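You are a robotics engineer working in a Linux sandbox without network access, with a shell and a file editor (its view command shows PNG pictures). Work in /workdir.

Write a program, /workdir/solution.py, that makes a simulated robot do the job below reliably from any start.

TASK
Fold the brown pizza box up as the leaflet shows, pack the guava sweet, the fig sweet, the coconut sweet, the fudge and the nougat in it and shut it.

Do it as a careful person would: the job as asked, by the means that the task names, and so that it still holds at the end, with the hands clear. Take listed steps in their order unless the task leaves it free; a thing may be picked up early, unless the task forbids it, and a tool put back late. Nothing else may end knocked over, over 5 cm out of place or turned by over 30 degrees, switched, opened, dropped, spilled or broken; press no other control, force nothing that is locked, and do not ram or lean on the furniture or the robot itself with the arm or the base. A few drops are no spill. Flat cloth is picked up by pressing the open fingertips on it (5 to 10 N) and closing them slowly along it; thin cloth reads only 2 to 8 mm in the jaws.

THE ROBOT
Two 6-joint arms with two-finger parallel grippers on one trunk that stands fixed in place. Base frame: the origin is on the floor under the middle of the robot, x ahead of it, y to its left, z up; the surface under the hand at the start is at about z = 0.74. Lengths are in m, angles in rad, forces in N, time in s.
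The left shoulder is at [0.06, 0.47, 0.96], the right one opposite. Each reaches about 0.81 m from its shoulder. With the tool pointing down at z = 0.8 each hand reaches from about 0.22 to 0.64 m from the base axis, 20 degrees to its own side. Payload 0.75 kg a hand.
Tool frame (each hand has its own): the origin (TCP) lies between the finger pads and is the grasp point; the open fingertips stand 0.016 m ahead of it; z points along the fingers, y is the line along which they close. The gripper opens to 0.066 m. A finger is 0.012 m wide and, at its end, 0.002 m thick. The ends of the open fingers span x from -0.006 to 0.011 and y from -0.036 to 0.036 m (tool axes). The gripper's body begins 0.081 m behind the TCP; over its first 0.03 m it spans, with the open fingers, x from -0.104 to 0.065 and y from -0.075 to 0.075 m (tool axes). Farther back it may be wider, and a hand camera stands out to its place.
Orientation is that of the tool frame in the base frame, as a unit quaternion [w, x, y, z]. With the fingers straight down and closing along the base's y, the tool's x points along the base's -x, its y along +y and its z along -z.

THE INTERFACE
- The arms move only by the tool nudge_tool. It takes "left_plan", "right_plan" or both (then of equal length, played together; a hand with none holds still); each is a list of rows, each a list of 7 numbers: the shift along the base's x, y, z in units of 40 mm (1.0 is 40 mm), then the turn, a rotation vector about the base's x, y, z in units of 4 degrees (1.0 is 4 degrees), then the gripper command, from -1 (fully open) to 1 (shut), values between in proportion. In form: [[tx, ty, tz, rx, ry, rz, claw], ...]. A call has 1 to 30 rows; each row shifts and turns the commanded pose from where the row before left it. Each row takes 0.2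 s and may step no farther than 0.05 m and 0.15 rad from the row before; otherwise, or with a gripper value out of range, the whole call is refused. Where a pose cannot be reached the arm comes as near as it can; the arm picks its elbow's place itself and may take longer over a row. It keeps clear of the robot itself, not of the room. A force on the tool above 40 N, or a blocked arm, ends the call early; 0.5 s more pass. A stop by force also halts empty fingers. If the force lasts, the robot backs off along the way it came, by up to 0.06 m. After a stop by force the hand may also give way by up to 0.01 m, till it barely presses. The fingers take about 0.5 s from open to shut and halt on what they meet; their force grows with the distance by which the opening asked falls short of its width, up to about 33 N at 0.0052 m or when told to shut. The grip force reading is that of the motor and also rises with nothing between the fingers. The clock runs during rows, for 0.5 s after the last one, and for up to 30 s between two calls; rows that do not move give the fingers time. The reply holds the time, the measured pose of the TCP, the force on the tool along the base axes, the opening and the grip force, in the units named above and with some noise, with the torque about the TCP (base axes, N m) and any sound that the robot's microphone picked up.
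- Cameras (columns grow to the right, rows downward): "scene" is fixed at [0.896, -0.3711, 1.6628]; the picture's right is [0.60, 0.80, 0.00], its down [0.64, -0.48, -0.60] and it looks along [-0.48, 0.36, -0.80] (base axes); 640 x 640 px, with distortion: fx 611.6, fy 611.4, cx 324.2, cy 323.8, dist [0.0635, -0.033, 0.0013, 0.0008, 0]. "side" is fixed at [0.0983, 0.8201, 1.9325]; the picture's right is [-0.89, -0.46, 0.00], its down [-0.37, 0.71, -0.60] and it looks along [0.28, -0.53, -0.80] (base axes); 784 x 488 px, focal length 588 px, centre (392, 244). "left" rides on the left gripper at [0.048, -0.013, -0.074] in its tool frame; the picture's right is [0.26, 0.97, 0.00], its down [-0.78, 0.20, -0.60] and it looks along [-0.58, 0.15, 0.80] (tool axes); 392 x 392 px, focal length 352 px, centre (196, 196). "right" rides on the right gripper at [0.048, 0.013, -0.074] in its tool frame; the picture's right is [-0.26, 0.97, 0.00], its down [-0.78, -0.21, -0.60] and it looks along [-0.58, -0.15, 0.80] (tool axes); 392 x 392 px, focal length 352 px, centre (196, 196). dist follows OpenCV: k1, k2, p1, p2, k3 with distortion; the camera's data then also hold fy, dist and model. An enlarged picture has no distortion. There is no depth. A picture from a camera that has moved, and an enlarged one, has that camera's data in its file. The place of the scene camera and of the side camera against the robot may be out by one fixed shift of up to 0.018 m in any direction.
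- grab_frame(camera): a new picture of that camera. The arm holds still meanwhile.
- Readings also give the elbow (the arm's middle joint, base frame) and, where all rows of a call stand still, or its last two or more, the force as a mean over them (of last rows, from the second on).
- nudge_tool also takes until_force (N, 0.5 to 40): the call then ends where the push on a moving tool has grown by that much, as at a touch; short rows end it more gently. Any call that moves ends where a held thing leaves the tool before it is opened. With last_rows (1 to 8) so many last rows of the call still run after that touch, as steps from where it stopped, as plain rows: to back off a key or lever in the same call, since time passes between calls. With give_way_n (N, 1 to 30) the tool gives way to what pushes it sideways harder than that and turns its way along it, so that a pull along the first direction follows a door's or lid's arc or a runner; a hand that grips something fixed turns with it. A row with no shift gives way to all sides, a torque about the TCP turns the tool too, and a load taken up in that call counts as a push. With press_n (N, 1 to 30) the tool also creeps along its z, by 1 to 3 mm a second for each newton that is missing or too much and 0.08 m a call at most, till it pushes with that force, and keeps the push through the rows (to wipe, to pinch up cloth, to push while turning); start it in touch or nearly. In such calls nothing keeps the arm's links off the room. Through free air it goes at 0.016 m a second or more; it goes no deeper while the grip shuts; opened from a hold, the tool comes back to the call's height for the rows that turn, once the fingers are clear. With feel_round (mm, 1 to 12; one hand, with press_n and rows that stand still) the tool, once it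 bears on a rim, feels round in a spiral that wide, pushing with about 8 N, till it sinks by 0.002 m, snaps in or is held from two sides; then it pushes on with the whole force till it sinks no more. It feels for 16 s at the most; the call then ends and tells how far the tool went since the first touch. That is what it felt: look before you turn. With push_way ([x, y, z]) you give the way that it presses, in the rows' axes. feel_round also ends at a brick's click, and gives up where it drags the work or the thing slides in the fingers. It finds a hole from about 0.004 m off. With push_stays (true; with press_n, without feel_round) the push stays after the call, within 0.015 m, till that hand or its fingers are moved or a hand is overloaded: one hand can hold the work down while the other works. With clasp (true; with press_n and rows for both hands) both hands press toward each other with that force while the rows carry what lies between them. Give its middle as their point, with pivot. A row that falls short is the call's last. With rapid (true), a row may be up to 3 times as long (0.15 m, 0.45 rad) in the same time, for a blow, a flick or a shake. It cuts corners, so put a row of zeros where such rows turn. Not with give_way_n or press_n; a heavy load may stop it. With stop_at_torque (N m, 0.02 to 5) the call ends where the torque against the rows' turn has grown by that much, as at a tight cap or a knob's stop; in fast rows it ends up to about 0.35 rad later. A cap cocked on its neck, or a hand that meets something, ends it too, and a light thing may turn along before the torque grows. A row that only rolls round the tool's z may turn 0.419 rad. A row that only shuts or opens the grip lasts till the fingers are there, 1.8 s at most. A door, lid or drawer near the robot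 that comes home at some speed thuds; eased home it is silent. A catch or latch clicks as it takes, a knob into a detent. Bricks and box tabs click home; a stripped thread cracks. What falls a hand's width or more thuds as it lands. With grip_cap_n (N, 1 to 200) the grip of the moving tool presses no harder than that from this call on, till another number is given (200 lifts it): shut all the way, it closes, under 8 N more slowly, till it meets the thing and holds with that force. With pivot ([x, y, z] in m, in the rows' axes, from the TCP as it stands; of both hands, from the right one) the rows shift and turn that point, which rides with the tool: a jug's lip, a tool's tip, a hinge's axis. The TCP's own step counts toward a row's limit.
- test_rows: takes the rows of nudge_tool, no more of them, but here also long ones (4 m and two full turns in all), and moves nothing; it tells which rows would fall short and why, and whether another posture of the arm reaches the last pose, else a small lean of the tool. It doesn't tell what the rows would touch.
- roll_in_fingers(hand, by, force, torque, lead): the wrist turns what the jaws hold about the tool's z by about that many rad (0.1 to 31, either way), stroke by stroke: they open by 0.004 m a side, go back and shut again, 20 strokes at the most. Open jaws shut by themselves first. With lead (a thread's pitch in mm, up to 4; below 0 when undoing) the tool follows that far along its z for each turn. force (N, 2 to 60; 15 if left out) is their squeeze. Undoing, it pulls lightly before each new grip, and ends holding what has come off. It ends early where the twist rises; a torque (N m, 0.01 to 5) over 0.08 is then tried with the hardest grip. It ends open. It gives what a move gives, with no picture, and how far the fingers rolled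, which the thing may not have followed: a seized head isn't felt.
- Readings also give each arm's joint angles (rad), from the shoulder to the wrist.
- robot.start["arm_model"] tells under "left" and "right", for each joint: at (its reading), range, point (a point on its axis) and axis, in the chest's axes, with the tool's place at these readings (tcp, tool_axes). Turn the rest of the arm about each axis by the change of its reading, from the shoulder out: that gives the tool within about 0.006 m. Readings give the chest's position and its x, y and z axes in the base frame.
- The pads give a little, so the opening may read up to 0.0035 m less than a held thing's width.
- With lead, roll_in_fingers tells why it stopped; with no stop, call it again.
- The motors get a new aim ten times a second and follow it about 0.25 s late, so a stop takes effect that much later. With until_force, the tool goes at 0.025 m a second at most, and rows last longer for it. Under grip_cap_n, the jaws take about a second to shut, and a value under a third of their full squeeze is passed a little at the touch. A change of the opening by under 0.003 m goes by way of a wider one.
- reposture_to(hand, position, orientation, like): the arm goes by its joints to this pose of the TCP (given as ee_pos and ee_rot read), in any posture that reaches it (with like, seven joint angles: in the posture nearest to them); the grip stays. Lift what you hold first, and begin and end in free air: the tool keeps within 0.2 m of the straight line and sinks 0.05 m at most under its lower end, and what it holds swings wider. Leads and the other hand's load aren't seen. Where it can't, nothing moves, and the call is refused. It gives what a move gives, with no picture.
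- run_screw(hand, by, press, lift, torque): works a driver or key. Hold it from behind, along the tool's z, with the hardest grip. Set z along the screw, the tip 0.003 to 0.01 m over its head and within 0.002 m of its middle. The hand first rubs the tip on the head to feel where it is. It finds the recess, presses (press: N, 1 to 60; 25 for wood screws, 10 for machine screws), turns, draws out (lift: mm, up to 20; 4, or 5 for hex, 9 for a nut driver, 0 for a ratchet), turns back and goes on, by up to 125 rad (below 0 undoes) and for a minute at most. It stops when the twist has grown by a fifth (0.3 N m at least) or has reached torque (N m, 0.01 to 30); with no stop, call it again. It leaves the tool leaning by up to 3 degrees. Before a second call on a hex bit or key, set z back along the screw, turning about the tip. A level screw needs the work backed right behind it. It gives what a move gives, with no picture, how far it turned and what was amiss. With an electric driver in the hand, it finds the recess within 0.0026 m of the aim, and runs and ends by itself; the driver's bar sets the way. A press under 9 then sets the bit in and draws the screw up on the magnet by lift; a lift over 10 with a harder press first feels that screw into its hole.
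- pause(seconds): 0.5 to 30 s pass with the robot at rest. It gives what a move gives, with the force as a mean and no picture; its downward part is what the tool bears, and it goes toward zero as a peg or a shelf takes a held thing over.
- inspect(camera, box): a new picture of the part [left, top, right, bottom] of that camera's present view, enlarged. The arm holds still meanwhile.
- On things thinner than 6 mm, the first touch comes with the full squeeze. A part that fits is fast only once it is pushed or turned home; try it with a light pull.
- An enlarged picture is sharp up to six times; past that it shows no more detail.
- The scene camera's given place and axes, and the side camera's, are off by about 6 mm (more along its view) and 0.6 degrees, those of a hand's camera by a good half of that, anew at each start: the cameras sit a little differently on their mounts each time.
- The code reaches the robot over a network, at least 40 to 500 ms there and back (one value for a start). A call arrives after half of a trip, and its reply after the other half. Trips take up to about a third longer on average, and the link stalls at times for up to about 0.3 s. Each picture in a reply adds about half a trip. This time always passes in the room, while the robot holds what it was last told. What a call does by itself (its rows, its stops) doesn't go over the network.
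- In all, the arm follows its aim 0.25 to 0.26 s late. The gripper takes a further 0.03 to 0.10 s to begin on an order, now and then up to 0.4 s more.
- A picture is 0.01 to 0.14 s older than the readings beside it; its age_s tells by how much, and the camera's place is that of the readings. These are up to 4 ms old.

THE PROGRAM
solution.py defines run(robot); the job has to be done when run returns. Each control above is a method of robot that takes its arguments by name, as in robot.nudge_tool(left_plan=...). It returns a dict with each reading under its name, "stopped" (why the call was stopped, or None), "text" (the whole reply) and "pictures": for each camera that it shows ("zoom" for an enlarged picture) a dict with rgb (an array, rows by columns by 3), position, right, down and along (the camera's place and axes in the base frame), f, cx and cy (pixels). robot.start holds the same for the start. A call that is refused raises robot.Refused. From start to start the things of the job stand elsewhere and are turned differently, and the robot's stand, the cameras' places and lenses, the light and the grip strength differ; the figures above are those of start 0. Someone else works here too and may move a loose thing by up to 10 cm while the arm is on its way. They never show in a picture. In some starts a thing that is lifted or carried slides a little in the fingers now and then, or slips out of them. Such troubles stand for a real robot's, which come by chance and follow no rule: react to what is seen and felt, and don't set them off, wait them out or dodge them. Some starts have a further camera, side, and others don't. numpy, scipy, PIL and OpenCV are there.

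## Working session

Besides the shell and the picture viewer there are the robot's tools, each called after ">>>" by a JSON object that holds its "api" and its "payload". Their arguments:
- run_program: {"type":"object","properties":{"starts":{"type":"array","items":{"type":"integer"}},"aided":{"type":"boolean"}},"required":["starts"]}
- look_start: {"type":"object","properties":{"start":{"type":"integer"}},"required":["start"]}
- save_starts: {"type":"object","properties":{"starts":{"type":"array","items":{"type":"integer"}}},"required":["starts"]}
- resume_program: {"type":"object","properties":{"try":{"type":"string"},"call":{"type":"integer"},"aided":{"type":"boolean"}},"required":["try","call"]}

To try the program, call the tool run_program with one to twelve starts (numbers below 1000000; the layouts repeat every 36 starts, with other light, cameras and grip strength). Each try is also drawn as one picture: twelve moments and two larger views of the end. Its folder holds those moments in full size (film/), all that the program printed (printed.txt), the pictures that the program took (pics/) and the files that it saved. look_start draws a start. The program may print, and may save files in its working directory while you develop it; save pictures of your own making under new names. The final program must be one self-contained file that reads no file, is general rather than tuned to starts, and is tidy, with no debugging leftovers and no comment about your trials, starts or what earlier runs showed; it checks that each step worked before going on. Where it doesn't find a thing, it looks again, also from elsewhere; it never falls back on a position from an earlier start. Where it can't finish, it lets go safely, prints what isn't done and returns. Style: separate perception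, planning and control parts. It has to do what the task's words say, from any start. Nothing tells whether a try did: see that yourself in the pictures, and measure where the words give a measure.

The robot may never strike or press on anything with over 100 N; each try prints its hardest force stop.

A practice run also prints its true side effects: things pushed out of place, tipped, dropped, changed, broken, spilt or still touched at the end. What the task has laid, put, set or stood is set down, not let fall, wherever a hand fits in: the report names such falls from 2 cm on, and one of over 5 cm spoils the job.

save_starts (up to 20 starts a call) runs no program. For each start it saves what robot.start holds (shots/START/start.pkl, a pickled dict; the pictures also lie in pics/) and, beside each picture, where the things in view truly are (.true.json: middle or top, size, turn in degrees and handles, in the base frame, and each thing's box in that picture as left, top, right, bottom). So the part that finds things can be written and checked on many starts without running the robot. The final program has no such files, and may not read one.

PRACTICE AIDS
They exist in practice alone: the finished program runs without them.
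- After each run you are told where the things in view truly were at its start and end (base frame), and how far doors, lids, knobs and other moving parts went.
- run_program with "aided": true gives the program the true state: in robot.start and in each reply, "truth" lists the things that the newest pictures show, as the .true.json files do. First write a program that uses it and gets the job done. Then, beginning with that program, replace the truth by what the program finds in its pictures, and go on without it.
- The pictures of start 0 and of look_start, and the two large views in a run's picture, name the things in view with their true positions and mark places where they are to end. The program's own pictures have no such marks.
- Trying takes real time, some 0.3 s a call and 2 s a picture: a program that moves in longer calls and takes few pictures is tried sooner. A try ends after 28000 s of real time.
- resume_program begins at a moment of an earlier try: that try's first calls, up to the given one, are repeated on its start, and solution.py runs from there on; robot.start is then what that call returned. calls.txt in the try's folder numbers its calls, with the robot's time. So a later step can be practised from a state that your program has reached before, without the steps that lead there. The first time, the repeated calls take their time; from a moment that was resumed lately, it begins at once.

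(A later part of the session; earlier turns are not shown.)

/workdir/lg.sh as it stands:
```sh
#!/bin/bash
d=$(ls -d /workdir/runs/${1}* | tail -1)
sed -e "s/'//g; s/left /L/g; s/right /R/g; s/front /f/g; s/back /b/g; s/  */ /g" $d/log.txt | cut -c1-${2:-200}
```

```bash
cd /workdir && cat src/a_base.py src/b_box.py src/d_plan.py
```

```text
import numpy as np
import cv2
from scipy import ndimage
from scipy.spatial.transform import Rotation

MM = 0.001
DEG = np.pi / 180
UP = np.array([0.0, 0.0, 1.0])


def unit(v):
    v = np.asarray(v, float)
    return v / np.linalg.norm(v)


def turn(w):
    """Rotation matrix of a rotation vector."""
    return cv2.Rodrigues(np.asarray(w, float).reshape(3))[0]


def turn_of(R):
    """Rotation vector of a rotation matrix."""
    return Rotation.from_matrix(R).as_rotvec()


def cross(a, b):
    return np.array([a[1] * b[2] - a[2] * b[1], a[2] * b[0] - a[0] * b[2], a[0] * b[1] - a[1] * b[0]])


def tool_frame(z, y):
    """Tool axes with the fingers along z, closing as nearly along y as they can."""
    z = unit(z)
    y = unit(np.asarray(y, float) - z * (z @ np.asarray(y, float)))
    return np.stack([cross(y, z), y, z], 1)


def from_quat(q):
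    return Rotation.from_quat([q[1], q[2], q[3], q[0]]).as_matrix()


def to_quat(R):
    x, y, z, w = Rotation.from_matrix(R).as_quat()
    return [float(w), float(x), float(y), float(z)]


JOINTS = [0, 1, 3, 4, 5, 6]


class Kinematics:
    """The six moving joints of one arm."""

    def __init__(self, model, chest):
        self.at = np.array(model['at'], float)[JOINTS]
        self.limits = np.array(model['range'], float)[JOINTS]
        self.points = np.array(model['point'], float)[JOINTS] + chest
        axes = np.array(model['axis'], float)[JOINTS]
        self.axes = axes / np.linalg.norm(axes, axis=1)[:, None]
        self.tcp = np.array(model['tcp'], float) + chest
        self.tool = Rotation.from_matrix(np.array(model['tool_axes'], float).T).as_matrix()

    def chain(self, q):
        """TCP, tool axes, and a point and the direction of each joint axis."""
        R, t = np.eye(3), np.zeros(3)
        points, axes = np.empty((6, 3)), np.empty((6, 3))
        for i in range(6):
            points[i], axes[i] = R @ self.points[i] + t, R @ self.axes[i]
            R = R @ turn(self.axes[i] * (q[i] - self.at[i]))
            t = points[i] - R @ self.points[i]
        return R @ self.tcp + t, R @ self.tool, points, axes

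    def pose(self, q):
        return self.chain(q)[:2]

    def solve(self, p, R, q):
        """Joint angles near q for a pose, and by how much they miss it."""
        q = np.array(q, float)
        for _ in range(40):
            p0, R0, points, axes = self.chain(q)
            error = np.r_[p - p0, 0.2 * turn_of(R @ R0.T)]
            if error @ error < 1e-11:
                break
            J = np.r_[np.cross(axes, p0 - points).T, 0.2 * axes.T]
            step = np.linalg.solve(J.T @ J + 2e-6 * np.eye(6), J.T @ error)
            q += step * min(1.0, 0.4 / np.abs(step).max())
            q = np.clip(q, self.limits[:, 0], self.limits[:, 1])
        return q, float(np.linalg.norm(error))

    def weight_torques(self, q):
        """Torques of the arm's own weight about its joints, roughly."""
        p, R, points, axes = self.chain(q)
        masses = ((1, 0.8, (points[1] + points[2]) / 2), (2, 1.0, (points[2] + points[4]) / 2),
                  (5, 1.0, 0.45 * points[4] + 0.55 * p))
        return np.array([sum(-9.8 * m * cross(c - points[j], UP) @ axes[j] for last, m, c in masses if last >= j)
                         for j in range(6)])


# ---------------------------------------------------------------- the box

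CARD = 3 * MM
SIDES = {'left': -1, 'right': 1}


def mirrored(half):
    return half + [(-x, y) for x, y in reversed(half)]


def cut_blank():
    """The panels of the flat blank in mm: parent, a point of the crease, the way out from it, outline.

    The origin is the middle of the floor, y points to the lid."""
    panels = {
        'floor': (None, (0, 0), (0, 0), mirrored([(91.5, -96.5), (91.5, 96.5)])),
        'front wall': ('floor', (0, -96.5), (0, -1), mirrored([(91.5, -96.5), (93, -98), (93, -144.5)])),
        'wall top': ('front wall', (0, -144.5), (0, -1), mirrored([(89.5, -144.5), (89.1, -151.5)])),
        'inner wall': ('wall top', (0, -151.5), (0, -1), mirrored(
            [(89.1, -151.5), (86.5, -196.5), (69, -196.5), (67, -199.5), (34, -199.5), (32, -196.5)])),
        'back wall': ('floor', (0, 96.5), (0, 1), mirrored([(91.5, 96.5), (91.5, 144.5)])),
        'lid': ('back wall', (0, 144.5), (0, 1), mirrored([(87.5, 144.5), (87.5, 327.5)])),
        'lid flap': ('lid', (0, 327.5), (0, 1), mirrored([(81, 327.5), (70, 367)])),
    }
    for name, s in SIDES.items():
        def on_side(outline):
            return [(s * x, y) for x, y in outline]
        wall = name + ' side'
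        panels[wall] = ('floor', (s * 91.5, 0), (s, 0), on_side([(91.5, -93), (139.5, -93), (139.5, 93), (91.5, 93)]))
        panels[name + ' front ear'] = (wall, (s * 116, -93), (0, -1), on_side(
            [(94.6, -93), (94.6, -152.3), (127.7, -152.3), (137.8, -132), (137.8, -93)]))
        panels[name + ' back ear'] = (wall, (s * 116, 93), (0, 1), on_side(
            [(94.6, 93), (94.6, 147.5), (127.5, 147.5), (137.7, 128.5), (137.7, 93)]))
        panels[name + ' lid wing'] = ('lid', (s * 87.5, 240), (s, 0), on_side(
            [(87.5, 149.2), (96, 150.7), (103.8, 156.3), (111.7, 165.3), (119.5, 177.3), (127.2, 193.5), (127.2, 303.8),
             (87.5, 320)]))
    return panels


PANELS = cut_blank()
NAMES = list(PANELS)
SLOTS = [[(s * 32.3, -91.6), (s * 68.5, -91.6), (s * 68.5, -87.4), (s * 32.3, -87.4)] for s in (-1, 1)]


class Sheet:
    """Which panel lies where on the flat blank, and points along its cut edges."""

    CORNER, CELL = np.array([-0.16, -0.22]), 0.4 * MM

    def __init__(self):
        self.map = np.full((1520, 800), 255, np.uint8)
        shapes = [(i, PANELS[name][3], i) for i, name in enumerate(NAMES)] + [(0, slot, 255) for slot in SLOTS]
        for _, outline, label in shapes:
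            cells = (np.array(outline) * MM - self.CORNER) / self.CELL
            cv2.fillPoly(self.map, [np.round(cells * 16).astype(np.int32)], label, shift=4)
        rows = []
        for i, outline, _ in shapes:
            corners = np.array(outline) * MM
            for a, b in zip(corners, np.roll(corners, -1, 0)):
                count = int(np.linalg.norm(b - a) / 0.004)
                along = unit(b - a)
                for point in a + np.outer((np.arange(count) + 0.5) / max(count, 1), b - a):
                    for out in (np.array([along[1], -along[0]]), np.array([-along[1], along[0]])):
                        if self.panel_at(point - out * MM) == i and self.panel_at(point + out * MM) == 255:
                            rows.append([i, *point, 0, *out, 0])
        rows = np.array(rows)
        self.owner, self.points, self.outward = rows[:, 0].astype(int), rows[:, 1:4], rows[:, 4:7]

    def panel_at(self, xy):
        cell = np.clip(np.nan_to_num((xy - self.CORNER) / self.CELL + 0.5), 0, (799, 1519)).astype(int)
        return self.map[cell[..., 1], cell[..., 0]]


SHEET = Sheet()


class Box:
    """Where the box lies and how far each crease is bent."""

    def __init__(self, x, y, z, yaw):
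        self.values = dict(x=x, y=y, z=z, yaw=yaw, **dict.fromkeys(NAMES[1:], 0.0))

    def __getitem__(self, name):
        return self.values[name]

    def changed(self, values):
        other = Box(0, 0, 0, 0)
        other.values = {**self.values, **values}
        return other

    def way(self, x, y, z):
        """A direction in the box's axes as one in the base frame."""
        return turn(UP * self['yaw']) @ np.array([x, y, z], float)

    def point(self, x, y, z):
        """A place in the box's axes (mm, z above the table) as one in the base frame."""
        return np.array([self['x'], self['y'], self['z']]) + self.way(x, y, z) * MM

    def local(self, p):
        return (p - self.point(0, 0, 0)) @ turn(UP * self['yaw']) / MM

    def frames(self):
        """For each panel the turn and shift that take its place on the flat blank to the base frame."""
        frames = {'floor': (turn(UP * self['yaw']), self.point(0, 0, 0) + UP * CARD / 2)}
        for name in NAMES[1:]:
            parent, crease, out, _ = PANELS[name]
            R, t = frames[parent]
            bend = turn(np.array([out[1], -out[0], 0]) * self[name])
            crease = np.array([*crease, 0]) * MM
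            frames[name] = (R @ bend, t + R @ (crease - bend @ crease))
        return np.array([f[0] for f in frames.values()]), np.array([f[1] for f in frames.values()])

    def place(self, owner, points):
        R, t = self.frames()
        return np.einsum('nij,nj->ni', R[owner], points) + t[owner]

    def hits(self, eye, targets):
        """For each panel and target: where the ray from the eye meets the panel (1 is at the target), or inf."""
        R, t = self.frames()
        start = np.einsum('pij,pi->pj', R, eye - t)
        ways = (targets - eye) @ R
        reach = -start[:, 2:] / np.where(np.abs(ways[..., 2]) < 1e-9, 1e-9, ways[..., 2])
        met = SHEET.panel_at(start[:, None, :2] + reach[..., None] * ways[..., :2]) == np.arange(len(NAMES))[:, None]
        return np.where(met & (reach > 0), reach, np.inf)


# ---------------------------------------------------------------- planning

TIP = np.array([3.1, 0, 16.2]) * MM
WRIST = 0.216
NO_PUSH = np.zeros(3)
SHOULDERS = {'left': np.array([0.06, 0.47, 0.96]), 'right': np.array([0.06, -0.47, 0.96])}


class Pose:
    """Where the middle between the fingertips is to be, the tool's axes, the opening, and the push of a tip."""

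    def __init__(self, tip, axes, gap=OPEN, push=NO_PUSH, finger=0):
        self.tip, self.axes, self.gap, self.push, self.finger = np.array(tip, float), axes, gap, np.array(push, float), finger

    @staticmethod
    def at(point, axes, gap=OPEN, finger=0, push=0.0, jaws=None):
        """The pose with the lowest point of one finger's tip (-1 or 1; 0 for both) at a point."""
        tip = point - axes[:, 1] * finger * gap / 2 + UP * 4.8 * MM * abs(axes[2, 0])
        return Pose(tip, axes, gap if jaws is None else jaws, -UP * push, finger * gap / 2)

    def but(self, **changes):
        return Pose(**{**vars(self), **changes})

    def raised(self, by):
        return self.but(tip=self.tip + UP * by, push=NO_PUSH)

    def tool(self):
        return self.tip - self.axes @ TIP, self.axes

    def towards(self, other, step=0.025):
        """Even steps from this pose to another."""
        w = turn_of(other.axes @ self.axes.T)
        count = 1 + int(max(np.linalg.norm(other.tip - self.tip) / step, np.linalg.norm(w) / 0.12,
                            np.linalg.norm(other.push - self.push) / 6))
        return [Pose(self.tip + (other.tip - self.tip) * u, turn(w * u) @ self.axes, self.gap + (other.gap - self.gap) * u,
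                     self.push + (other.push - self.push) * u, other.finger) for u in np.arange(1, count + 1) / count]


def through(start, poses, step=0.025):
    """A path along straight lines from one pose through others."""
    path = []
    for pose in poses:
        path += start.towards(pose, step)
        start = pose
    return path


def leaning(box, hand, lean, close):
    """Tool axes for a hand that leans back by these degrees along the box's x and y and closes along a line of the box.

    Of the two ways round, it is the one with the camera towards the hand's own shoulder."""
    axes = tool_frame(-box.way(*np.tan(np.array(lean) * DEG), 1), box.way(*close, 0))
    return axes * [-1, -1, 1] if axes[:, 0] @ (SHOULDERS[hand] - [0.4, 0, 0.96]) < 0 else axes


def rolled(axes, out, degrees):
    """Tool axes turned so that the finger on the side `out` rises."""
    return turn(cross(out, UP) * degrees * DEG) @ axes


def finger_on(axes, way):
    return 1 if axes[:, 1] @ way > 0 else -1


def finger_outline(gap, fingers):
    """Points along the edges of these fingers, from the middle between the tips, in tool axes."""
    ends = np.array([[(7.9, 0.6, 16.2), (23.8, 0.6, -53)], [(-1.7, 0.6, 16.2), (-16.3, 0.6, -53)],
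                     [(7.9, 1.5, 16.2), (23.8, 25.9, -53)], [(-1.7, 1.5, 16.2), (-16.3, 25.9, -53)]]) * MM
    points = np.concatenate([np.linspace(a, b, 60) for a, b in ends]) + [0, gap / 2, 0]
    return np.concatenate([points * [1, finger, 1] for finger in fingers]) - TIP


def against(box, name, spot, axes, gap=0.0, fingers=(-1, 1), force=0.0):
    """The pose in which fingers bear on a panel's outer face, with their tip at a spot of it (mm on the flat blank)."""
    index = NAMES.index(name)
    R, t = (part[index] for part in box.frames())
    finger = np.mean(fingers) * gap / 2
    tip = R @ (np.array([*spot, 0]) * MM) + t - axes[:, 1] * finger
    points = (tip + finger_outline(gap, fingers) @ axes.T - t) @ R
    over = SHEET.panel_at(points[:, :2]) == index
    depth = max(points[over, 2].max(initial=0.0), 0.0) + CARD / 2
    return Pose(tip - R[:, 2] * depth, axes, gap, R[:, 2] * force, finger)


YIELD, SET = 13.0, 0.6


def set_after(degrees):
    """The angle that a crease keeps after it was bent this far."""
    return SET * max(degrees - YIELD, 0)


def bend_for(degrees):
    return YIELD + degrees / SET


def moment(length, degrees, rest):
    """What a crease of this length (mm) pushes back with, in N m, when it is bent from the angle it rests at."""
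    return 2.1e-5 * length * max(degrees - max(rest, set_after(degrees)), 0)


class Flap:
    """A panel that is bent up from the table, and the place along its crease where a finger meets it (all in mm)."""

    def __init__(self, name, along, last=None):
        _, crease, out, outline = PANELS[name]
        self.name, self.last, self.out = name, last or name, np.array(out, float)
        self.crease = np.where(self.out == 0, along, crease)
        self.length = np.ptp(np.array(outline) @ self.out[::-1])
        self.width = next(w for w in np.arange(60, 0, -0.25)
                          if SHEET.panel_at((self.crease + self.out * w) * MM) == NAMES.index(self.last))

    def at(self, box, out, z):
        return box.point(*(self.crease + self.out * out), z)

    def edge(self, box):
        """How far out from the crease and how high above the table the lower side of the free edge is."""
        corner = np.array([[*(self.crease + self.out * self.width), -1.5]]) * MM
        corner = box.local(box.place([NAMES.index(self.last)], corner)[0])
        return (corner[:2] - self.crease) @ self.out, corner[2]


def pinch_path(box, flap, axes, inside, roll):
    """One tip presses inside the crease, the other closes on the edge and lifts it as the hand rolls."""
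    out, span, press = box.way(*flap.out, 0), (inside + flap.edge(box)[0]) * MM, 18

    def pose(z, degrees, gap, push=0.0, jaws=None):
        return Pose.at(flap.at(box, -inside, z), rolled(axes, out, degrees), gap, -finger_on(axes, out), push, jaws)

    wide, tight = min(span + 0.008, OPEN), span - 0.006
    down = through(pose(10, -3, wide), [pose(5, -3, wide), pose(3, -3, wide, press)])
    squeeze = [pose(3, -3, span + 0.001, press, tight)] * 5
    lift = [pose(3, degrees, span - 0.003 * (degrees / 30) ** 2, press, tight) for degrees in np.linspace(-3, roll, 5)[1:]]
    away = [lift[-1], lift[-1].but(push=lift[-1].push / 2), lift[-1].raised(0.002), lift[-1].raised(0.02)]
    return [pose(10, -3, wide)] + down + squeeze + lift + away


def bend_path(box, flap, axes, angles, rest):
    """A finger's pad follows the edge of a flap up, and its tip then presses the flap over."""
    out, path = box.way(*flap.out, 0), []
    first_bite = np.clip(flap.edge(box)[1] - 1.5, 0, 10)
    for degrees in angles:
        c, s = np.cos(degrees * DEG), np.sin(degrees * DEG)
        along, outer = out * c + UP * s, out * s - UP * c
        bite = np.interp(degrees, [40, 85], [first_bite, 11])
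        point = flap.at(box, 0.6, 1.5) + (along * flap.width + outer * 1.5 - (UP if c > 0 else along) * bite) * MM
        lever = (flap.width - bite * (s if c > 0 else 1)) * MM
        path.append(Pose.at(point, axes, OPEN, finger_on(axes, out)).but(push=-outer * moment(flap.length, degrees, rest) / lever))
    return path


def ear_path(box, name, axes, angles, rest):
    """The shut fingers sweep an ear round its upright crease."""
    _, (x, y), (_, out), outline = PANELS[name]
    lever = np.ptp(np.array(outline)[:, 1]) - 17
    return [against(box.changed({name: degrees * DEG}), name, (x, y + out * lever), axes,
                    force=moment(43, degrees, rest) / lever / MM) for degrees in angles]


ROLL_OVER = np.array([
    # front wall, wall top, inner wall (degrees); fingertip's distance from the edge (mm); hand's lean (degrees)
    (0, 0, 0, 0, 30), (20, 4, 3, 2, 30), (45, 10, 8, 6, 30), (66, 18, 13, 12, 30), (82, 28, 20, 17, 30),
    (90, 40, 30, 18, 30), (90, 52, 42, 18, 27), (90, 66, 57, 17, 15), (90, 78, 72, 16, 5), (90, 86, 86, 15, 0)], float)


def roll_over_path(box, hand):
    """One finger pushes the front wall up and its far end over; the other then backs the wall from outside."""
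    creases, out, path = ('front wall', 'wall top', 'inner wall'), box.way(0, -1, 0), []
    flap = Flap('wall top', 0, 'inner wall')
    height = flap.edge(box)[1]
    for place in np.arange(0, len(ROLL_OVER) - 0.9, 1 / 4):
        *angles, bite, lean = (np.interp(place, np.arange(len(ROLL_OVER)), column) for column in ROLL_OVER.T)
        state = box.changed({name: max(a * DEG, min(box[name], 2 * a * DEG + 15 * DEG)) for name, a in zip(creases, angles)})
        axes = leaning(box, hand, (0, -lean), (0, 1))
        inner, total = -finger_on(axes, out), sum(state[name] for name in creases) / DEG
        if total < 80:
            edge_out, edge_z = flap.edge(state)
            below = min(max(bite, min(height, 8) - 2), edge_z - 1.5) * MM
            tip = flap.at(box, edge_out, edge_z) + (axes[:, 2] * np.cos(19.4 * DEG) - axes[:, 1] * inner * np.sin(19.4 * DEG)) * below
            path.append(Pose(tip - axes[:, 1] * inner * 1.5 * MM, axes, 0.0))
            continue
        force = moment(178, angles[2], 0) / (45 - bite) / MM
        pose = against(state, 'inner wall', (0, -196.5 + bite), axes, 0.0, (inner,), force)
        backing = ((box.point(0, -98.6, 0) - pose.tip) @ out) / abs(axes[:, 1] @ out)
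        gap = np.interp(total, [85, 130, 160, 184], [0, 0.052, 0.052, backing])
        path.append(Pose(pose.tip - axes[:, 1] * inner * gap / 2, axes, gap, pose.push * np.interp(total, [180, 250], [1, 0]), inner * gap / 2))
    return path


def looking_at(hand, target, height, heading, nod=0, tilt=0):
    """A pose with the tips at a height above the table, whose camera looks at a point.

    The heading counts from straight ahead towards the other arm; a nod makes the view steeper."""
    side = 1 if hand == 'left' else -1
    ahead = turn(UP * -side * heading * DEG)[:, 0]
    axes = turn(cross(UP, ahead) * nod * DEG) @ turn(ahead * side * tilt * DEG) @ tool_frame(-UP, cross(UP, ahead))
    eye, along = axes @ (np.array([0.048, -side * 0.013, -0.074]) - TIP), axes @ [-0.58, side * 0.15, 0.8]
    return Pose(target - eye - along * (TABLE + height + eye[2] - target[2]) / -along[2], axes)


# place on the blank's front half and on its lid half (mm); height, heading, nod, tilt
SURVEY = [((0, -60), (0, 230), 0.17, 50, 15, 0), ((-90, -130), (-70, 280), 0.16, 0, 0, 18),
          ((80, -110), (80, 270), 0.14, 130, 10, -15), ((-90, -110), (-80, 150), 0.10, 90, 22, 15),
          ((90, 40), (90, 130), 0.11, 90, -15, -20), ((-60, -150), (-40, 320), 0.09, 20, 10, -18),
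          ((-70, 20), (-70, 140), 0.09, 70, -10, 22), ((70, -120), (70, 280), 0.08, 100, 0, 0)]


def survey_poses(box, hand):
    """Poses from which a hand sees the flat blank with its joints turned in many ways, each on its own side."""
    side, poses = 1 if hand == 'left' else -1, []
    middle, in_front = box.point(0, 85, 0)[1], box.way(0, -1, 0)[1] * side > 0
    for front, back, *view in SURVEY:
        x, y = front if in_front else back
        pose = looking_at(hand, box.point(x * -np.sign(box.way(1, 0, 0)[0]), y, 0), *view)
        tip = [np.clip(pose.tip[0], 0.27, 0.42), middle + side * max(side * (pose.tip[1] - middle), 0.14), pose.tip[2]]
        poses.append(pose.but(tip=tip))
    return poses
```

```bash
cd /workdir && cat src/e_control.py exp/dev.py exp/ops.py
```

```text
# ---------------------------------------------------------------- control


class Setback(Exception):
    """A move did not go as planned; the step may be tried again."""


class Arm:
    """Turns poses into rows, allowing for the joints' errors, friction, sag and softness."""

    FRICTION = np.array([2.5, 16.5, 8.0, 2.5, 4.0, 3.5]) / 1000
    SAG = np.array([0, 2.8, 1.4, 0, 0, 0]) / 1000
    STIFFNESS = np.array([140.0, 210, 230, 60, 110, 30])

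    def __init__(self, name, start):
        self.name = name
        self.kinematics = Kinematics(start['arm_model'][name], np.array(start['chest position'], float))
        self.calibration = Calibration(self.kinematics)
        self.friction = self.FRICTION.copy()
        self.read(start)
        self.restart(self.q - self.SAG * self.kinematics.weight_torques(self.q), OPEN)

    def read(self, reply):
        self.q = self.kinematics.solve(np.array(reply[self.name + '_ee_pos']), from_quat(reply[self.name + '_ee_rot']),
                                       np.array(reply[self.name + '_joint angles'])[JOINTS])[0]
        self.opening, self.grip = reply[self.name + '_finger_gap'], reply[self.name + '_finger_force']
        self.force = np.array(reply.get(self.name + '_mean force', reply[self.name + '_ft_force']))

    def restart(self, commanded, gap):
        """Takes the place where the arm stands as its goal, with these joint angles commanded."""
        self.command, self.aim, self.goal = self.kinematics.pose(commanded), self.q.copy(), self.pose().but(gap=gap)
        self.heading, self.came, self.bias = np.zeros(6), np.zeros(6), np.zeros(6)

    def pose(self):
        p, R = self.kinematics.pose(self.q + self.calibration.joint_errors(self.q))
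        return Pose(p + R @ TIP, R, self.opening)

    def joints_along(self, path):
        """The readings at which the hand truly is at each pose, or None if one is out of reach."""
        q, joints = self.aim + self.calibration.joint_errors(self.aim), []
        for pose in path:
            q, miss = self.kinematics.solve(*pose.tool(), q)
            if miss > 0.001:
                return None
            joints.append(q - self.calibration.joint_errors(q))
        return joints

    def nearest(self, pose):
        """The pose, drawn towards the shoulder until the arm reaches it with something to spare."""
        wrist = pose.tip - pose.axes[:, 2] * WRIST - SHOULDERS[self.name]
        return pose.but(tip=pose.tip - unit(wrist * [1, 1, 0]) * max(np.linalg.norm(wrist) - 0.56, 0))

    def rows(self, path, joints):
        rows = []
        for pose, q in zip(path, joints):
            self.heading = np.clip(self.heading + (q - self.aim) / 0.0015, -1, 1)
            self.aim, self.goal = q, pose
            rows += self.rows_to_aim()
        return rows

    def rows_to_aim(self):
        p, R, points, axes = self.kinematics.chain(self.aim)
        torques = np.cross(axes, p + R @ (TIP + [0, self.goal.finger, 0]) - points) @ self.goal.push
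        p, R = self.kinematics.pose(self.aim - self.SAG * self.kinematics.weight_torques(self.aim)
                                    + self.friction * self.heading + self.bias + torques / self.STIFFNESS)
        shift, w = p - self.command[0], turn_of(R @ self.command[1].T)
        self.command = p, R
        count = 1 + int(max(np.linalg.norm(shift) / 0.049, np.linalg.norm(w) / 0.148))
        claw = np.clip(1 - 2 * self.goal.gap / OPEN, -1, 1)
        return [[float(v) for v in np.r_[shift / count / 0.04, w / count / (4 * DEG), claw]]] * count

    def rest(self):
        """Rows that take the allowance for friction away again, so that the joints do not creep on."""
        self.came, self.heading = self.heading, np.zeros(6)
        return self.rows_to_aim()

    def learn(self):
        """Learns from where the arm has come to rest in free air; tells whether it is close to its goal."""
        error = self.aim - self.q
        off = np.abs(error) > np.array([0.7, 0.8, 1.2, 4, 3, 4]) / 1000
        lesson = error * off * (np.abs(self.came) > 0.9)
        self.bias += 0.6 * lesson
        self.friction = np.clip(self.friction + 0.3 * lesson * self.came, 0.5 * self.FRICTION, 1.4 * self.FRICTION)
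        close = np.linalg.norm(self.goal.tip - self.pose().tip) < 0.0015 and np.abs(error).max() < 0.012
        self.heading = np.sign(error) * off * (not close)
        return close


class Hands:
    """Moves the two arms and takes their pictures."""

    def __init__(self, robot):
        self.robot, self.heard = robot, ''
        self.arms = {name: Arm(name, robot.start) for name in ('left', 'right')}

    def take(self, reply):
        for arm in self.arms.values():
            arm.read(reply)
        self.heard += reply['text']
        if reply['stopped']:
            for arm in self.arms.values():
                arm.restart(arm.q, arm.goal.gap)
            raise Setback(reply['stopped'])

    def send(self, plans, **options):
        count = max(len(rows) for rows in plans.values())
        plans = {arm.name + '_plan': rows + [[0.0] * 6 + rows[-1][6:]] * (count - len(rows)) for arm, rows in plans.items()}
        for first in range(0, count, 30):
            self.take(self.robot.nudge_tool(**{key: rows[first:first + 30] for key, rows in plans.items()}, **options))

    def play(self, paths, wait=2, **options):
        """Runs a path of poses for each of these arms at the same time."""
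        joints, plans = {arm: arm.joints_along(path) for arm, path in paths.items()}, {}
        if None in joints.values():
            raise Setback('out of reach')
        for arm, path in paths.items():
            rows = arm.rows(path, joints[arm]) or arm.rows_to_aim()
            plans[arm] = rows + ([[0.0] * 6 + rows[-1][6:]] * wait + arm.rest() if wait else [])
        self.send(plans, **options)

    def move(self, arm, *poses, step=0.025, **options):
        self.play({arm: through(arm.goal, poses, step)}, **options)

    def settle(self, arm):
        for _ in range(2):
            if arm.learn():
                return
            self.play({arm: []})

    def view(self, arm):
        reply = self.robot.grab_frame(camera=arm.name)
        return HandView(reply['pictures'][arm.name], arm.calibration, arm.q, arm.opening)


import pickle, copy, re
SEEN=set()
FAKE=False
LOG=open('log.txt','w')
def log(*a):
    print(*a,file=LOG); LOG.flush()
np.set_printoptions(precision=1,suppress=True,linewidth=200)
def freeze(o,memo):
    if id(o) in memo: return memo[id(o)]
    if isinstance(o,Spy): return ('SPY',)
    if type(o).__module__==Spy.__module__ and hasattr(o,'__dict__'):
        r=memo[id(o)]={'CLASS':type(o).__name__}; r.update({k:freeze(v,memo) for k,v in vars(o).items()}); return r
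    if isinstance(o,dict): return {k:freeze(v,memo) for k,v in o.items()}
    if isinstance(o,(list,tuple)): return type(o)(freeze(v,memo) for v in o)
    return copy.deepcopy(o)
def thaw(o,memo,spy):
    if id(o) in memo: return memo[id(o)]
    if isinstance(o,tuple) and len(o)==1 and isinstance(o[0],str) and o[0]=='SPY': return spy
    if isinstance(o,dict) and 'CLASS' in o:
        c=globals()[o['CLASS']]; r=memo[id(o)]=c.__new__(c); r.__dict__.update({k:thaw(v,memo,spy) for k,v in o.items() if k!='CLASS'}); return r
    if isinstance(o,dict): return {k:thaw(v,memo,spy) for k,v in o.items()}
    if isinstance(o,(list,tuple)): return type(o)(thaw(v,memo,spy) for v in o)
    return o
class Spy:
    """counts calls, keeps truth and pictures"""
    def __init__(s,robot):
        s.robot=robot; s.start=robot.start; s.Refused=robot.Refused; s.n=0; s.truth={}; s.fresh={}; s.states={}; s.shots=[]; s.r=robot.start; s.note(robot.start)
        s.cams={k:{a:b for a,b in v.items() if a!='rgb'} for k,v in robot.start.get('pictures',{}).items()}
    def note(s,r):
        for t in r.get('truth',[]): s.truth[t['name'].replace('brown pizza ','').replace('box ','')]=t
    def __getattr__(s,name):
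        def call(**kw):
            r=getattr(s.robot,name)(**kw); s.n+=1; s.note(r)
            if 'left_ee_pos' in r: s.r=r
            for l in r['text'].split('\n'):
                if l.strip() and not l.startswith(('time:','left_','right_','chest ','left joints','right joints')) and name!='test_rows':
                    key=re.sub(r'[-\d.]+','',l)[:60]
                    if key not in SEEN or any(w in l for w in('sound','click','thud','hear','short','ended')): log('TEXT #%d'%s.n,l[:400])
                    SEEN.add(key)
            if r.get('stopped'): log('STOPPED #%d'%s.n,r['stopped'])
            if r.get('pictures'): s.shots.append(dict(n=s.n,reply={k:v for k,v in s.r.items() if k not in('pictures','truth','text')},pics={k:dict(v,rgb=cv2.imencode('.png',v['rgb'])[1]) for k,v in r['pictures'].items()},truth=dict(s.truth)))
            return r
        return call
    def tell(s,tag=''):
        b=s.truth.get('box',{'centre':[0,0,0]}); r=s.r
        log(tag,'#%d'%s.n,'t%.0f'%r['time'],np.array(b.get('centre'))*1000,b.get('yaw'),b.get('tilt') or '',{k:v['now'] for k,v in s.truth.items() if abs(v.get('now',0))>1.5},
            'F',*[np.array(r[h+'_ft_force']) for h in('left','right')],'gap %.1f %.1f'%(r['left_finger_gap']*1000,r['right_finger_gap']*1000))
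    def zoom(s,X,half=0.13,cam='scene'):
        p=s.cams[cam]; d=np.array(X)-p['position']; z=d@p['along']
        u=p['cx']+p['f']*(d@p['right'])/z; v=p['cy']+p['f']*(d@p['down'])/z; h=p['f']*half/z
        s.inspect(camera=cam,box=[int(u-h),int(v-h),int(u+h),int(v+h)])
    def mark(s,tag,job):
        s.states[s.n]=dict(job=freeze(job,{}),truth=dict(s.truth),cams=s.cams); log('MARK',tag,s.n)
    def resume(s,run,n):
        st=pickle.load(open('/workdir/runs/%s/state.pkl'%run,'rb'))[n]; s.n=n; s.truth=st['truth']; s.cams=st['cams']; return thaw(st['job'],{},s)
    def save(s):
        pickle.dump(s.states,open('state.pkl','wb')); pickle.dump(s.shots,open('shots.pkl','wb'))
def run(robot):
    global SPY
    SPY=Spy(robot)
    try: main(SPY)
    finally: SPY.save()


class Job:
    def __init__(s,robot):
        s.hands=Hands(robot); s.F,s.H=s.hands.arms['left'],s.hands.arms['right']
        s.robot=robot
    def survey(s):
        arms=list(s.hands.arms.values())
        s.hands.play({a:through(a.goal,[looking_at(a.name,np.array([0.38,0,TABLE]),0.24,90)],0.04) for a in arms})
        views=[s.hands.view(a) for a in arms]
        s.box,score=find_blank(views+[Picture(s.robot.start['pictures']['scene'])])
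        if FAKE: s.box=Box(*SPY.truth0['centre'][:2],TABLE,SPY.truth0['yaw']*DEG)
        log('coarse',s.box['x'],s.box['y'],s.box['yaw']/DEG,score)
        s.box=calibrate(views,s.box,(50,35,24))
        for poses in zip(*[survey_poses(s.box,a.name) for a in arms]):
            s.hands.play({a:through(a.goal,[a.nearest(p)],0.04) for a,p in zip(arms,poses)}); views+=[s.hands.view(a) for a in arms]
        s.box=calibrate(views,s.box,(60,45,30,20,13,8,5,3,3))
        for a in arms: a.goal=a.pose()
        if s.box.way(0,-1,0)[1]<0: s.F,s.H=s.H,s.F
        SPY.tell('CALIBRATED %.1f %.1f %.1f %.1f agree %.0f/%.0f'%(s.box['x']*1000,s.box['y']*1000,s.box['z']*1000,s.box['yaw']/DEG,*agreement(views,s.box)))
        log(np.array([np.median(np.abs(np.r_[0,Edges(v,s.box,8).misses(s.box)])) for v in views]))
    def expect(s,**v): s.box=s.box.changed(v)
    def look(s,*arms,tag='look',quiet=False):
        views=[s.hands.view(a) for a in arms]; prior=s.box.values
        if not FAKE: s.box=s.box.changed({k:v['now']*DEG for k,v in SPY.truth.items() if 'now' in v})
        b0=s.box
        s.box,sure=track(views,s.box,dict(x=.006,y=.006,yaw=.04),(30,20,12,7,4,3))
        for sh in SPY.shots[-len(arms):]: sh.update(box=s.box.values,prior=prior,tag=tag,cal={n:a.calibration.values for n,a in s.hands.arms.items()})
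        t='%s moved %.1f %.1f %.1f agree %.0f/%.0f |'%(tag,*b0.local(s.box.point(0,0,0))[:2],(s.box['yaw']-b0['yaw'])/DEG,*agreement(views,s.box))
        log(t) if quiet else SPY.tell(t)
    def rep(s,tag,arm):
        p=arm.pose(); log(tag,arm.name,'tips',*[s.box.local(p.tip+p.axes[:,1]*k*p.gap/2) for k in(-1,1)],'err',(p.tip-arm.goal.tip)@turn(UP*s.box['yaw'])*1000,'grip',arm.grip,'F',arm.force@turn(UP*s.box['yaw']))
    def axes(s,arm,lean,close): return leaning(s.box,arm.name,lean,close)
    def way_to(s,arm,pose,z=0.085):
        g=arm.goal; h=s.box['z']+z; lifted=g.raised(max(0,h-g.tip[2]))
        return through(g,([g.raised(0)] if g.push.any() else [])+[lifted,pose.raised(max(0,h-pose.tip[2])),pose],0.04)
    def go(s,arm,pose,z=0.085,**k): s.hands.play({arm:s.way_to(arm,pose,z)},**k)
    def watch(s,arm,x,y,z=150,lean=5):
        """a pose from which the camera looks at a place of the box"""
        ax=s.axes(arm,(0,-lean if arm is s.F else lean),(1,0)); along=ax@[-0.58,0.15 if arm.name=='left' else -0.15,0.8]
        eye=s.box.point(x,y,15)-along*((z+75)*MM/-along[2])
        return Pose(eye-ax@(np.array([0.048,-0.013 if arm.name=='left' else 0.013,-0.074])-TIP),ax)
    def hold(s,arm,x,y,lean,gap=0.04,N=22):
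        ax=s.axes(arm,lean,(1,0)); P=lambda z,**k: Pose.at(s.box.point(x,y,z),ax,gap,**k)
        s.hands.play({arm:s.way_to(arm,P(10))+through(P(10),[P(5),P(3,push=N)])})
    def pinch(s,arm,flap,lean=(0,0),inside=10,roll=27):
        for t in range(4):
            if flap.edge(s.box)[1]>4.5: return
            path=lambda: pinch_path(s.box,flap,s.axes(arm,lean,flap.out),inside,roll)
            s.go(arm,path()[0]); s.hands.settle(arm); s.look(arm,tag='  pre-pinch '+flap.name,quiet=True)
            p=path(); s.hands.play({arm:p[:-4]},grip_cap_n=10,wait=0); s.rep('  rolled',arm); SPY.tell('   ')
            s.hands.play({arm:p[-4:]},wait=0)
            s.hands.move(arm,p[0].raised(0.05),grip_cap_n=200); s.expect(**{flap.last:10*DEG}); s.look(arm,tag='PINCHED '+flap.name)
    def bend(s,arm,flap,lean,goal,extra=0):
        now=min(s.box[flap.name]/DEG,88); o=s.box.way(*flap.out,0)
        def path(a,b,step,rest): return bend_path(s.box,flap,rolled(s.axes(arm,lean,flap.out),o,-3),np.linspace(a,b,int(abs(b-a)/step)+2),rest)
        start=lambda: (lambda p: p.but(tip=p.tip+o*0.006+UP*0.001))(path(now,goal,7,now)[0])
        s.go(arm,start()); s.hands.settle(arm); s.look(arm,tag='  pre-bend '+flap.name,quiet=True)
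        p=path(now,goal,7,now); p+=[p[-1].but(push=p[-1].push+unit(p[-1].push)*extra)]
        s.hands.play({arm:[start()]+p}); s.rep('  bent',arm); SPY.tell('   ')
        back=path(goal,max(now,set_after(goal)-10),20,set_after(goal))
        s.hands.play({arm:back+through(back[-1],[back[-1].raised(0.05)])}); s.expect(**{flap.name:set_after(goal)*DEG})
    def ear(s,arm,name,lean,goal):
        now=s.box[name]/DEG
        def path(a,b,step,rest): return ear_path(s.box,name,s.axes(arm,lean,(1,0)),np.linspace(a,b,int(abs(b-a)/step)+2),rest)
        s.go(arm,path(now-14,goal,10,now)[0]); s.hands.settle(arm); s.look(arm,tag='  pre-ear '+name,quiet=True)
        s.hands.play({arm:path(now-14,goal,10,now)}); s.rep('  swept',arm); SPY.tell('   ')
        back=path(goal,set_after(goal)-8,20,set_after(goal))
        s.hands.play({arm:back+through(back[-1],[back[-1].raised(0.04)])}); s.expect(**{name:set_after(goal)*DEG})
    def drag(s,x,y,yaw,N=7,spots=(-110,190)):
        b=s.box; spots={s.F:(spots[0],(0,-15)),s.H:(spots[1],(0,15))}
        P=lambda b,a,z,**k: Pose.at(b.point(0,spots[a][0],z),leaning(b,a.name,spots[a][1],(1,0)),0.05,**k)
        s.hands.play({a:s.way_to(a,P(b,a,10)) for a in spots},wait=0)
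        s.hands.play({a:through(a.goal,[P(b,a,6),P(b,a,3,push=N)],0.02) for a in spots})
        dy=(yaw-b['yaw']+np.pi)%(2*np.pi)-np.pi; n=int(np.hypot(x-b['x'],y-b['y'])/0.01+abs(dy)/0.05)+2
        bs=[b.changed(dict(x=b['x']+(x-b['x'])*u,y=b['y']+(y-b['y'])*u,yaw=b['yaw']+dy*u)) for u in np.arange(1,n+1)/n]
        def path(a):
            ps=[P(c,a,3,push=N) for c in [b]+bs]
            return [q.but(push=q.push+unit(q.tip-p.tip)*0.5*N) for p,q in zip(ps,ps[1:])]
        s.hands.play({a:path(a) for a in spots}); s.box=bs[-1]
        s.both(s.watch(s.F,0,-60),s.watch(s.H,0,200)); s.look(s.F,s.H,tag='after drag')
    def both(s,f,h): s.hands.play({s.F:s.way_to(s.F,f),s.H:s.way_to(s.H,h)})
```

>>> {"api": "run_program", "payload": {"starts": [27,30], "aided": true}}

```text
start 27: the program ran to its end; ended at 413 s after 202 calls; force stops 0; side effects: none; picture: runs/023_start27/film.png
truly, at the start (base frame, m): brown pizza box middle [0.424, 0.071, 0.741], turned -168.0 degrees; guava sweet middle [0.403, 0.412, 0.753], turned -15.0 degrees; brown pizza box inside top [0.424, 0.069, 0.743], turned -168.0 degrees; fig sweet middle [0.555, 0.354, 0.754], turned -85.0 degrees; coconut sweet middle [0.682, 0.355, 0.751], turned -150.0 degrees; fudge middle [0.47, -0.369, 0.752], turned -141.0 degrees; nougat middle [0.661, -0.326, 0.752], turned -27.0 degrees; brown pizza box right lid wing middle [0.37, -0.185, 0.741], turned to 0.0 degrees (shut 90.0, open 0.0); brown pizza box lid middle [0.472, -0.16, 0.741], turned to 0.0 degrees (shut 90.0, open 0.0); brown pizza box right back ear middle [0.336, -0.071, 0.741], turned to 0.0 degrees (shut 90.0, open 0.0); brown pizza box back wall middle [0.449, -0.047, 0.741], turned to -0.0 degrees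 (shut 90.0, open 0.0); brown pizza box lid flap middle [0.495, -0.269, 0.741], turned to 0.0 degrees (shut 90.0, open 0.0); brown pizza box left lid wing middle [0.577, -0.142, 0.741], turned to 0.0 degrees (shut 90.0, open 0.0); brown pizza box left back ear middle [0.562, -0.023, 0.741], turned to 0.0 degrees (shut 90.0, open 0.0); brown pizza box right side middle [0.311, 0.047, 0.741], turned to 0.0 degrees (shut 90.0, open 0.0); brown pizza box left side middle [0.537, 0.095, 0.741], turned to 0.0 degrees (shut 90.0, open 0.0)
truly, at the end (base frame, m): brown pizza box middle [0.378, 0.061, 0.742], turned -176.0 degrees; guava sweet middle [0.403, 0.412, 0.753], turned -15.0 degrees; brown pizza box inside top [0.378, 0.059, 0.743], turned -176.0 degrees; fig sweet middle [0.555, 0.354, 0.754], turned -85.0 degrees; coconut sweet middle [0.682, 0.355, 0.751], turned -150.0 degrees; fudge middle [0.47, -0.369, 0.752], turned -141.0 degrees; nougat middle [0.661, -0.326, 0.752], turned -27.0 degrees; brown pizza box right lid wing middle [0.289, -0.185, 0.742], turned to 0.2 degrees (shut 90.0, open 0.0); brown pizza box lid middle [0.394, -0.175, 0.741], turned to 0.1 degrees (shut 90.0, open 0.0); brown pizza box lid flap middle [0.402, -0.286, 0.742], turned to 0.4 degrees (shut 90.0, open 0.0); brown pizza box right back ear middle [0.271, -0.067, 0.742], turned to 0.2 degrees (shut 90.0, open 0.0); brown pizza box back wall middle [0.386, -0.06, 0.742], turned to -0.1 degrees (shut 90.0, open 0.0); brown pizza box inner wall middle [0.365, 0.236, 0.742], turned to -0.0 degrees (shut 90.0, open 0.0); brown pizza box wall top middle [0.367, 0.209, 0.742], turned to 0.1 degrees (shut 90.0, open 0.0); brown pizza box left lid wing middle [0.5, -0.171, 0.743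], turned to 5.0 degrees (shut 90.0, open 0.0); brown pizza box front wall middle [0.369, 0.181, 0.742], turned to 0.0 degrees (shut 90.0, open 0.0)
truly, parts that move: brown pizza box right lid wing turns from 90 (shut) to 0 (open) degrees: 0 at the start, 0 to 13.3 on the way, 0.2 at the end; brown pizza box lid turns from 90 (shut) to 0 (open) degrees: 0 at the start, 0 to 0.1 on the way, 0.1 at the end; brown pizza box right back ear turns from 90 (shut) to 0 (open) degrees: 0 at the start, 0 to 0.2 on the way, 0.2 at the end; brown pizza box back wall turns from 90 (shut) to 0 (open) degrees: -0 at the start, -0.1 to -0 on the way, -0.1 at the end; brown pizza box lid flap turns from 90 (shut) to 0 (open) degrees: 0 at the start, 0 to 0.4 on the way, 0.4 at the end; brown pizza box left lid wing turns from 90 (shut) to 0 (open) degrees: 0 at the start, 0 to 20.2 on the way, 5 at the end; brown pizza box left back ear turns from 90 (shut) to 0 (open) degrees: 0 at the start, 0 to 0 on the way, 0 at the end; brown pizza box right side turns from 90 (shut) to 0 (open) degrees: 0 at the start, 0 to 0 on the way, 0 at the end

start 30: the program ran to its end; ended at 420 s after 205 calls; force stops 1, the hardest at 46 N; side effects: none; picture: runs/023_start30/film.png
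truly, at the start (base frame, m): brown pizza box middle [0.34, 0.019, 0.741], turned -178.0 degrees; guava sweet middle [0.309, 0.355, 0.753], turned -172.0 degrees; brown pizza box inside top [0.34, 0.017, 0.743], turned -178.0 degrees; fig sweet middle [0.333, 0.448, 0.754], turned -75.0 degrees; coconut sweet middle [0.545, 0.314, 0.751], turned -12.0 degrees; fudge middle [0.355, -0.457, 0.752], turned -75.0 degrees; nougat middle [0.451, -0.381, 0.752], turned -135.0 degrees; brown pizza box inner wall middle [0.335, 0.194, 0.741], turned to 0.0 degrees (shut 90.0, open 0.0); brown pizza box wall top middle [0.336, 0.167, 0.741], turned to -0.0 degrees (shut 90.0, open 0.0); brown pizza box front wall middle [0.337, 0.14, 0.741], turned to -0.0 degrees (shut 90.0, open 0.0); brown pizza box left front ear middle [0.452, 0.144, 0.741], turned to -0.0 degrees (shut 90.0, open 0.0); brown pizza box back wall middle [0.343, -0.102, 0.741], turned to -0.0 degrees (shut 90.0, open 0.0); brown pizza box lid middle [0.346, -0.217, 0.741], turned to 0.0 degrees (shut 90.0, open 0.0); brown pizza box right back ear middle [0.228, -0.104, 0.741], turned to 0.0 degrees (shut 90.0, open 0.0); brown pizza box right lid wing middle [0.241, -0.223, 0.741], turned to 0.0 degrees (shut 90.0, open 0.0); brown pizza box right front ear middle [0.221, 0.138, 0.741], turned to -0.0 degrees (shut 90.0, open 0.0)
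truly, at the end (base frame, m): brown pizza box middle [0.383, 0.06, 0.742], turned 177.0 degrees; guava sweet middle [0.309, 0.355, 0.753], turned -172.0 degrees; brown pizza box inside top [0.383, 0.058, 0.743], turned 177.0 degrees; fig sweet middle [0.333, 0.448, 0.754], turned -75.0 degrees; coconut sweet middle [0.545, 0.314, 0.751], turned -12.0 degrees; fudge middle [0.355, -0.457, 0.752], turned -75.0 degrees; nougat middle [0.451, -0.381, 0.752], turned -135.0 degrees; brown pizza box right lid wing middle [0.263, -0.173, 0.742], turned to 0.0 degrees (shut 90.0, open 0.0); brown pizza box lid middle [0.368, -0.176, 0.741], turned to -0.0 degrees (shut 90.0, open 0.0); brown pizza box lid flap middle [0.362, -0.287, 0.742], turned to 0.4 degrees (shut 90.0, open 0.0); brown pizza box right back ear middle [0.26, -0.053, 0.742], turned to 0.3 degrees (shut 90.0, open 0.0); brown pizza box back wall middle [0.375, -0.06, 0.741], turned to 0.0 degrees (shut 90.0, open 0.0); brown pizza box inner wall middle [0.393, 0.235, 0.742], turned to -0.0 degrees (shut 90.0, open 0.0); brown pizza box wall top middle [0.392, 0.208, 0.742], turned to 0.3 degrees (shut 90.0, open 0.0); brown pizza box front wall middle [0.39, 0.181, 0.742], turned to -0.0 degrees (shut 90.0, open 0.0); brown pizza box left lid wing middle [0.474, -0.185, 0.742], turned to 1.7 degrees (shut 90.0, open 0.0)
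truly, parts that move: brown pizza box inner wall turns from 90 (shut) to 0 (open) degrees: 0 at the start, 0 to 0 on the way, -0 at the end; brown pizza box wall top turns from 90 (shut) to 0 (open) degrees: -0 at the start, -0 to 0.3 on the way, 0.3 at the end; brown pizza box front wall turns from 90 (shut) to 0 (open) degrees: -0 at the start, -0 to 0.1 on the way, -0 at the end; brown pizza box left front ear turns from 90 (shut) to 0 (open) degrees: -0 at the start, -0 to 0.1 on the way, 0.1 at the end; brown pizza box back wall turns from 90 (shut) to 0 (open) degrees: -0 at the start, -0.2 to 0.1 on the way, 0 at the end; brown pizza box lid turns from 90 (shut) to 0 (open) degrees: 0 at the start, -0.1 to 0.1 on the way, -0 at the end; brown pizza box right back ear turns from 90 (shut) to 0 (open) degrees: 0 at the start, 0 to 0.3 on the way, 0.3 at the end; brown pizza box right lid wing turns from 90 (shut) to 0 (open) degrees: 0 at the start, -0.2 to 4.6 on the way, 0 at the end
```

```bash
cd /workdir && for s in 27 30; do ./lg.sh 023_start$s | grep "^ONE\|SETB\|resync\|STOP"; echo; done
```

```text
ONE Lside step 2.5 N 18 bias 0 press None | g57.6 F10,14 a3.9 | g57.3 F11,14 a12.4
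ONE Lside step 0.75 N 18 bias 0 press None | g58.8 F11,14 a3.6 | g58.2 F11,13 a12.7
ONE Lside step 2.5 N 26 bias 0 press None | g58.2 F13,22 a4.1 | g57.6 F13,20 a12.8
ONE Lside step 0.75 N 26 bias 0 press None | g58.2 F11,22 a3.6 | g57.6 F12,19 a13.0
ONE Lside step 0.75 N 18 bias 6 press None | g58.2 F14,15 a3.0 | g57.9 F13,16 a12.0
ONE Lside step 0.75 N 25 bias 6 press None | g59.7 F15,21 a3.3 | g59.4 F15,22 a12.3
ONE Lside step 0.75 N 18 bias 0 press 15 | g57.9 F10,14 a3.6 | g57.3 F8,17 a12.7
 resync 0.8 s
ONE Llid wing step 2.5 N 18 bias 0 press None | g57.0 F10,15 a5.2 | g56.1 F12,14 a16.3
ONE Llid wing step 0.75 N 18 bias 0 press None | g56.4 F10,14 a5.3 | g55.8 F11,14 a16.3
ONE Llid wing step 2.5 N 26 bias 0 press None | g55.5 F10,22 a7.1 | g54.9 F13,19 a17.4
ONE Llid wing step 0.75 N 26 bias 0 press None | g55.5 F10,21 a7.6 | g54.9 F12,21 a17.9
ONE Llid wing step 0.75 N 18 bias 6 press None | g55.8 F14,15 a7.6 | g54.9 F13,15 a17.9
ONE Llid wing step 0.75 N 25 bias 6 press None | g56.1 F14,22 a8.0 | g55.5 F16,22 a18.6
ONE Llid wing step 0.75 N 18 bias 0 press 15 | g56.4 F12,14 a9.3 | g55.5 F9,16 a20.2
 resync 0.8 s
ONE Rlid wing step 2.5 N 18 bias 0 press None | g49.5 F7,23 a4.4 | g49.2 F6,22 a13.2
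ONE Rlid wing step 0.75 N 18 bias 0 press None | g50.1 F5,20 a4.1 | g49.5 F6,21 a13.3
ONE Rlid wing step 2.5 N 26 bias 0 press None | g49.8 F5,29 a3.8 | g49.2 F5,28 a12.8
ONE Rlid wing step 0.75 N 26 bias 0 press None | g49.5 F5,28 a4.0 | g48.9 F6,29 a13.2
ONE Rlid wing step 0.75 N 18 bias 6 press None | g49.5 F13,22 a3.7 | g48.9 F13,21 a12.9
ONE Rlid wing step 0.75 N 25 bias 6 press None | g51.0 F13,27 a3.8 | g50.4 F14,28 a13.1
ONE Rlid wing step 0.75 N 18 bias 0 press 15 | g50.7 F5,21 a3.9 | g36.0 F-2,15 a0.2
 resync 0.8 s

ONE Lside step 2.5 N 18 bias 0 press None | g55.9 F10,14 a3.2 | g55.4 F11,13 a12.1
ONE Lside step 0.75 N 18 bias 0 press None | g58.6 F9,15 a3.6 | g58.1 F8,15 a12.8
ONE Lside step 2.5 N 26 bias 0 press None | g57.8 F12,19 a3.9 | g57.4 F12,19 a12.6
ONE Lside step 0.75 N 26 bias 0 press None | g58.1 F12,19 a3.9 | g57.7 F11,20 a12.6
ONE Lside step 0.75 N 18 bias 6 press None | g57.4 F14,15 a3.0 | g56.9 F12,15 a12.0
ONE Lside step 0.75 N 25 bias 6 press None | g59.5 F15,22 a3.3 | g59.2 F14,21 a12.2
ONE Lside step 0.75 N 18 bias 0 press 15 | g60.0 F10,14 a3.9 | g59.4 F7,17 a13.1
 resync 0.9 s
ONE Llid wing step 2.5 N 18 bias 0 press None | g55.8 F12,12 a5.2 | g46.9 F6,15 a0.1
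ONE Llid wing step 0.75 N 18 bias 0 press None | g54.5 F10,13 a4.7 | g33.1 F-1,16 a0.2
ONE Llid wing step 2.5 N 26 bias 0 press None | g53.6 F9,22 a4.8 | g39.4 F-3,28 a0.2
ONE Llid wing step 0.75 N 26 bias 0 press None | g55.4 F10,19 a5.0 | g54.8 F13,20 a15.5
ONE Llid wing step 0.75 N 18 bias 6 press None | g56.4 F14,15 a3.8 | g55.8 F13,15 a14.6
ONE Llid wing step 0.75 N 25 bias 6 press None | g56.8 F15,21 a4.7 | g56.2 F15,22 a15.1
ONE Llid wing step 0.75 N 18 bias 0 press 15 | g55.8 F9,14 a5.3 | g55.1 F8,16 a16.3
 resync 0.9 s
ONE Rlid wing step 2.5 N 18 bias 0 press None | g51.1 F6,25 a4.4 | g37.8 F-3,19 a0.2
ONE Rlid wing step 0.75 N 18 bias 0 press None | g51.6 F4,23 a4.6 | g35.3 F-4,19 a0.2
ONE Rlid wing step 2.5 N 26 bias 0 press None | g50.5 F4,32 a3.8 | g36.8 F-5,24 a0.2
ONE Rlid wing step 0.75 N 26 bias 0 press None | g0.0 F-1,3 a0.3 | g0.0 F4,2 a0.0
ONE Rlid wing step 0.75 N 18 bias 6 press None | g0.0 F-4,9 a-0.2 | g0.2 F3,7 a-0.1
ONE Rlid wing step 0.75 N 25 bias 6 press None | g41.6 F7,21 a0.0 | g0.0 F0,9 a-0.0
STOPPED #203 stopped in row 1 (Rhand): the force on the tool passed its limit at 46 N (the readings are from after the stop); the commanded pose is now the measured one
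SETBACK Rlid wing (0.75, 18, 0, 15) stopped in row 1 (Rhand): the force
 resync 0.9 s
```

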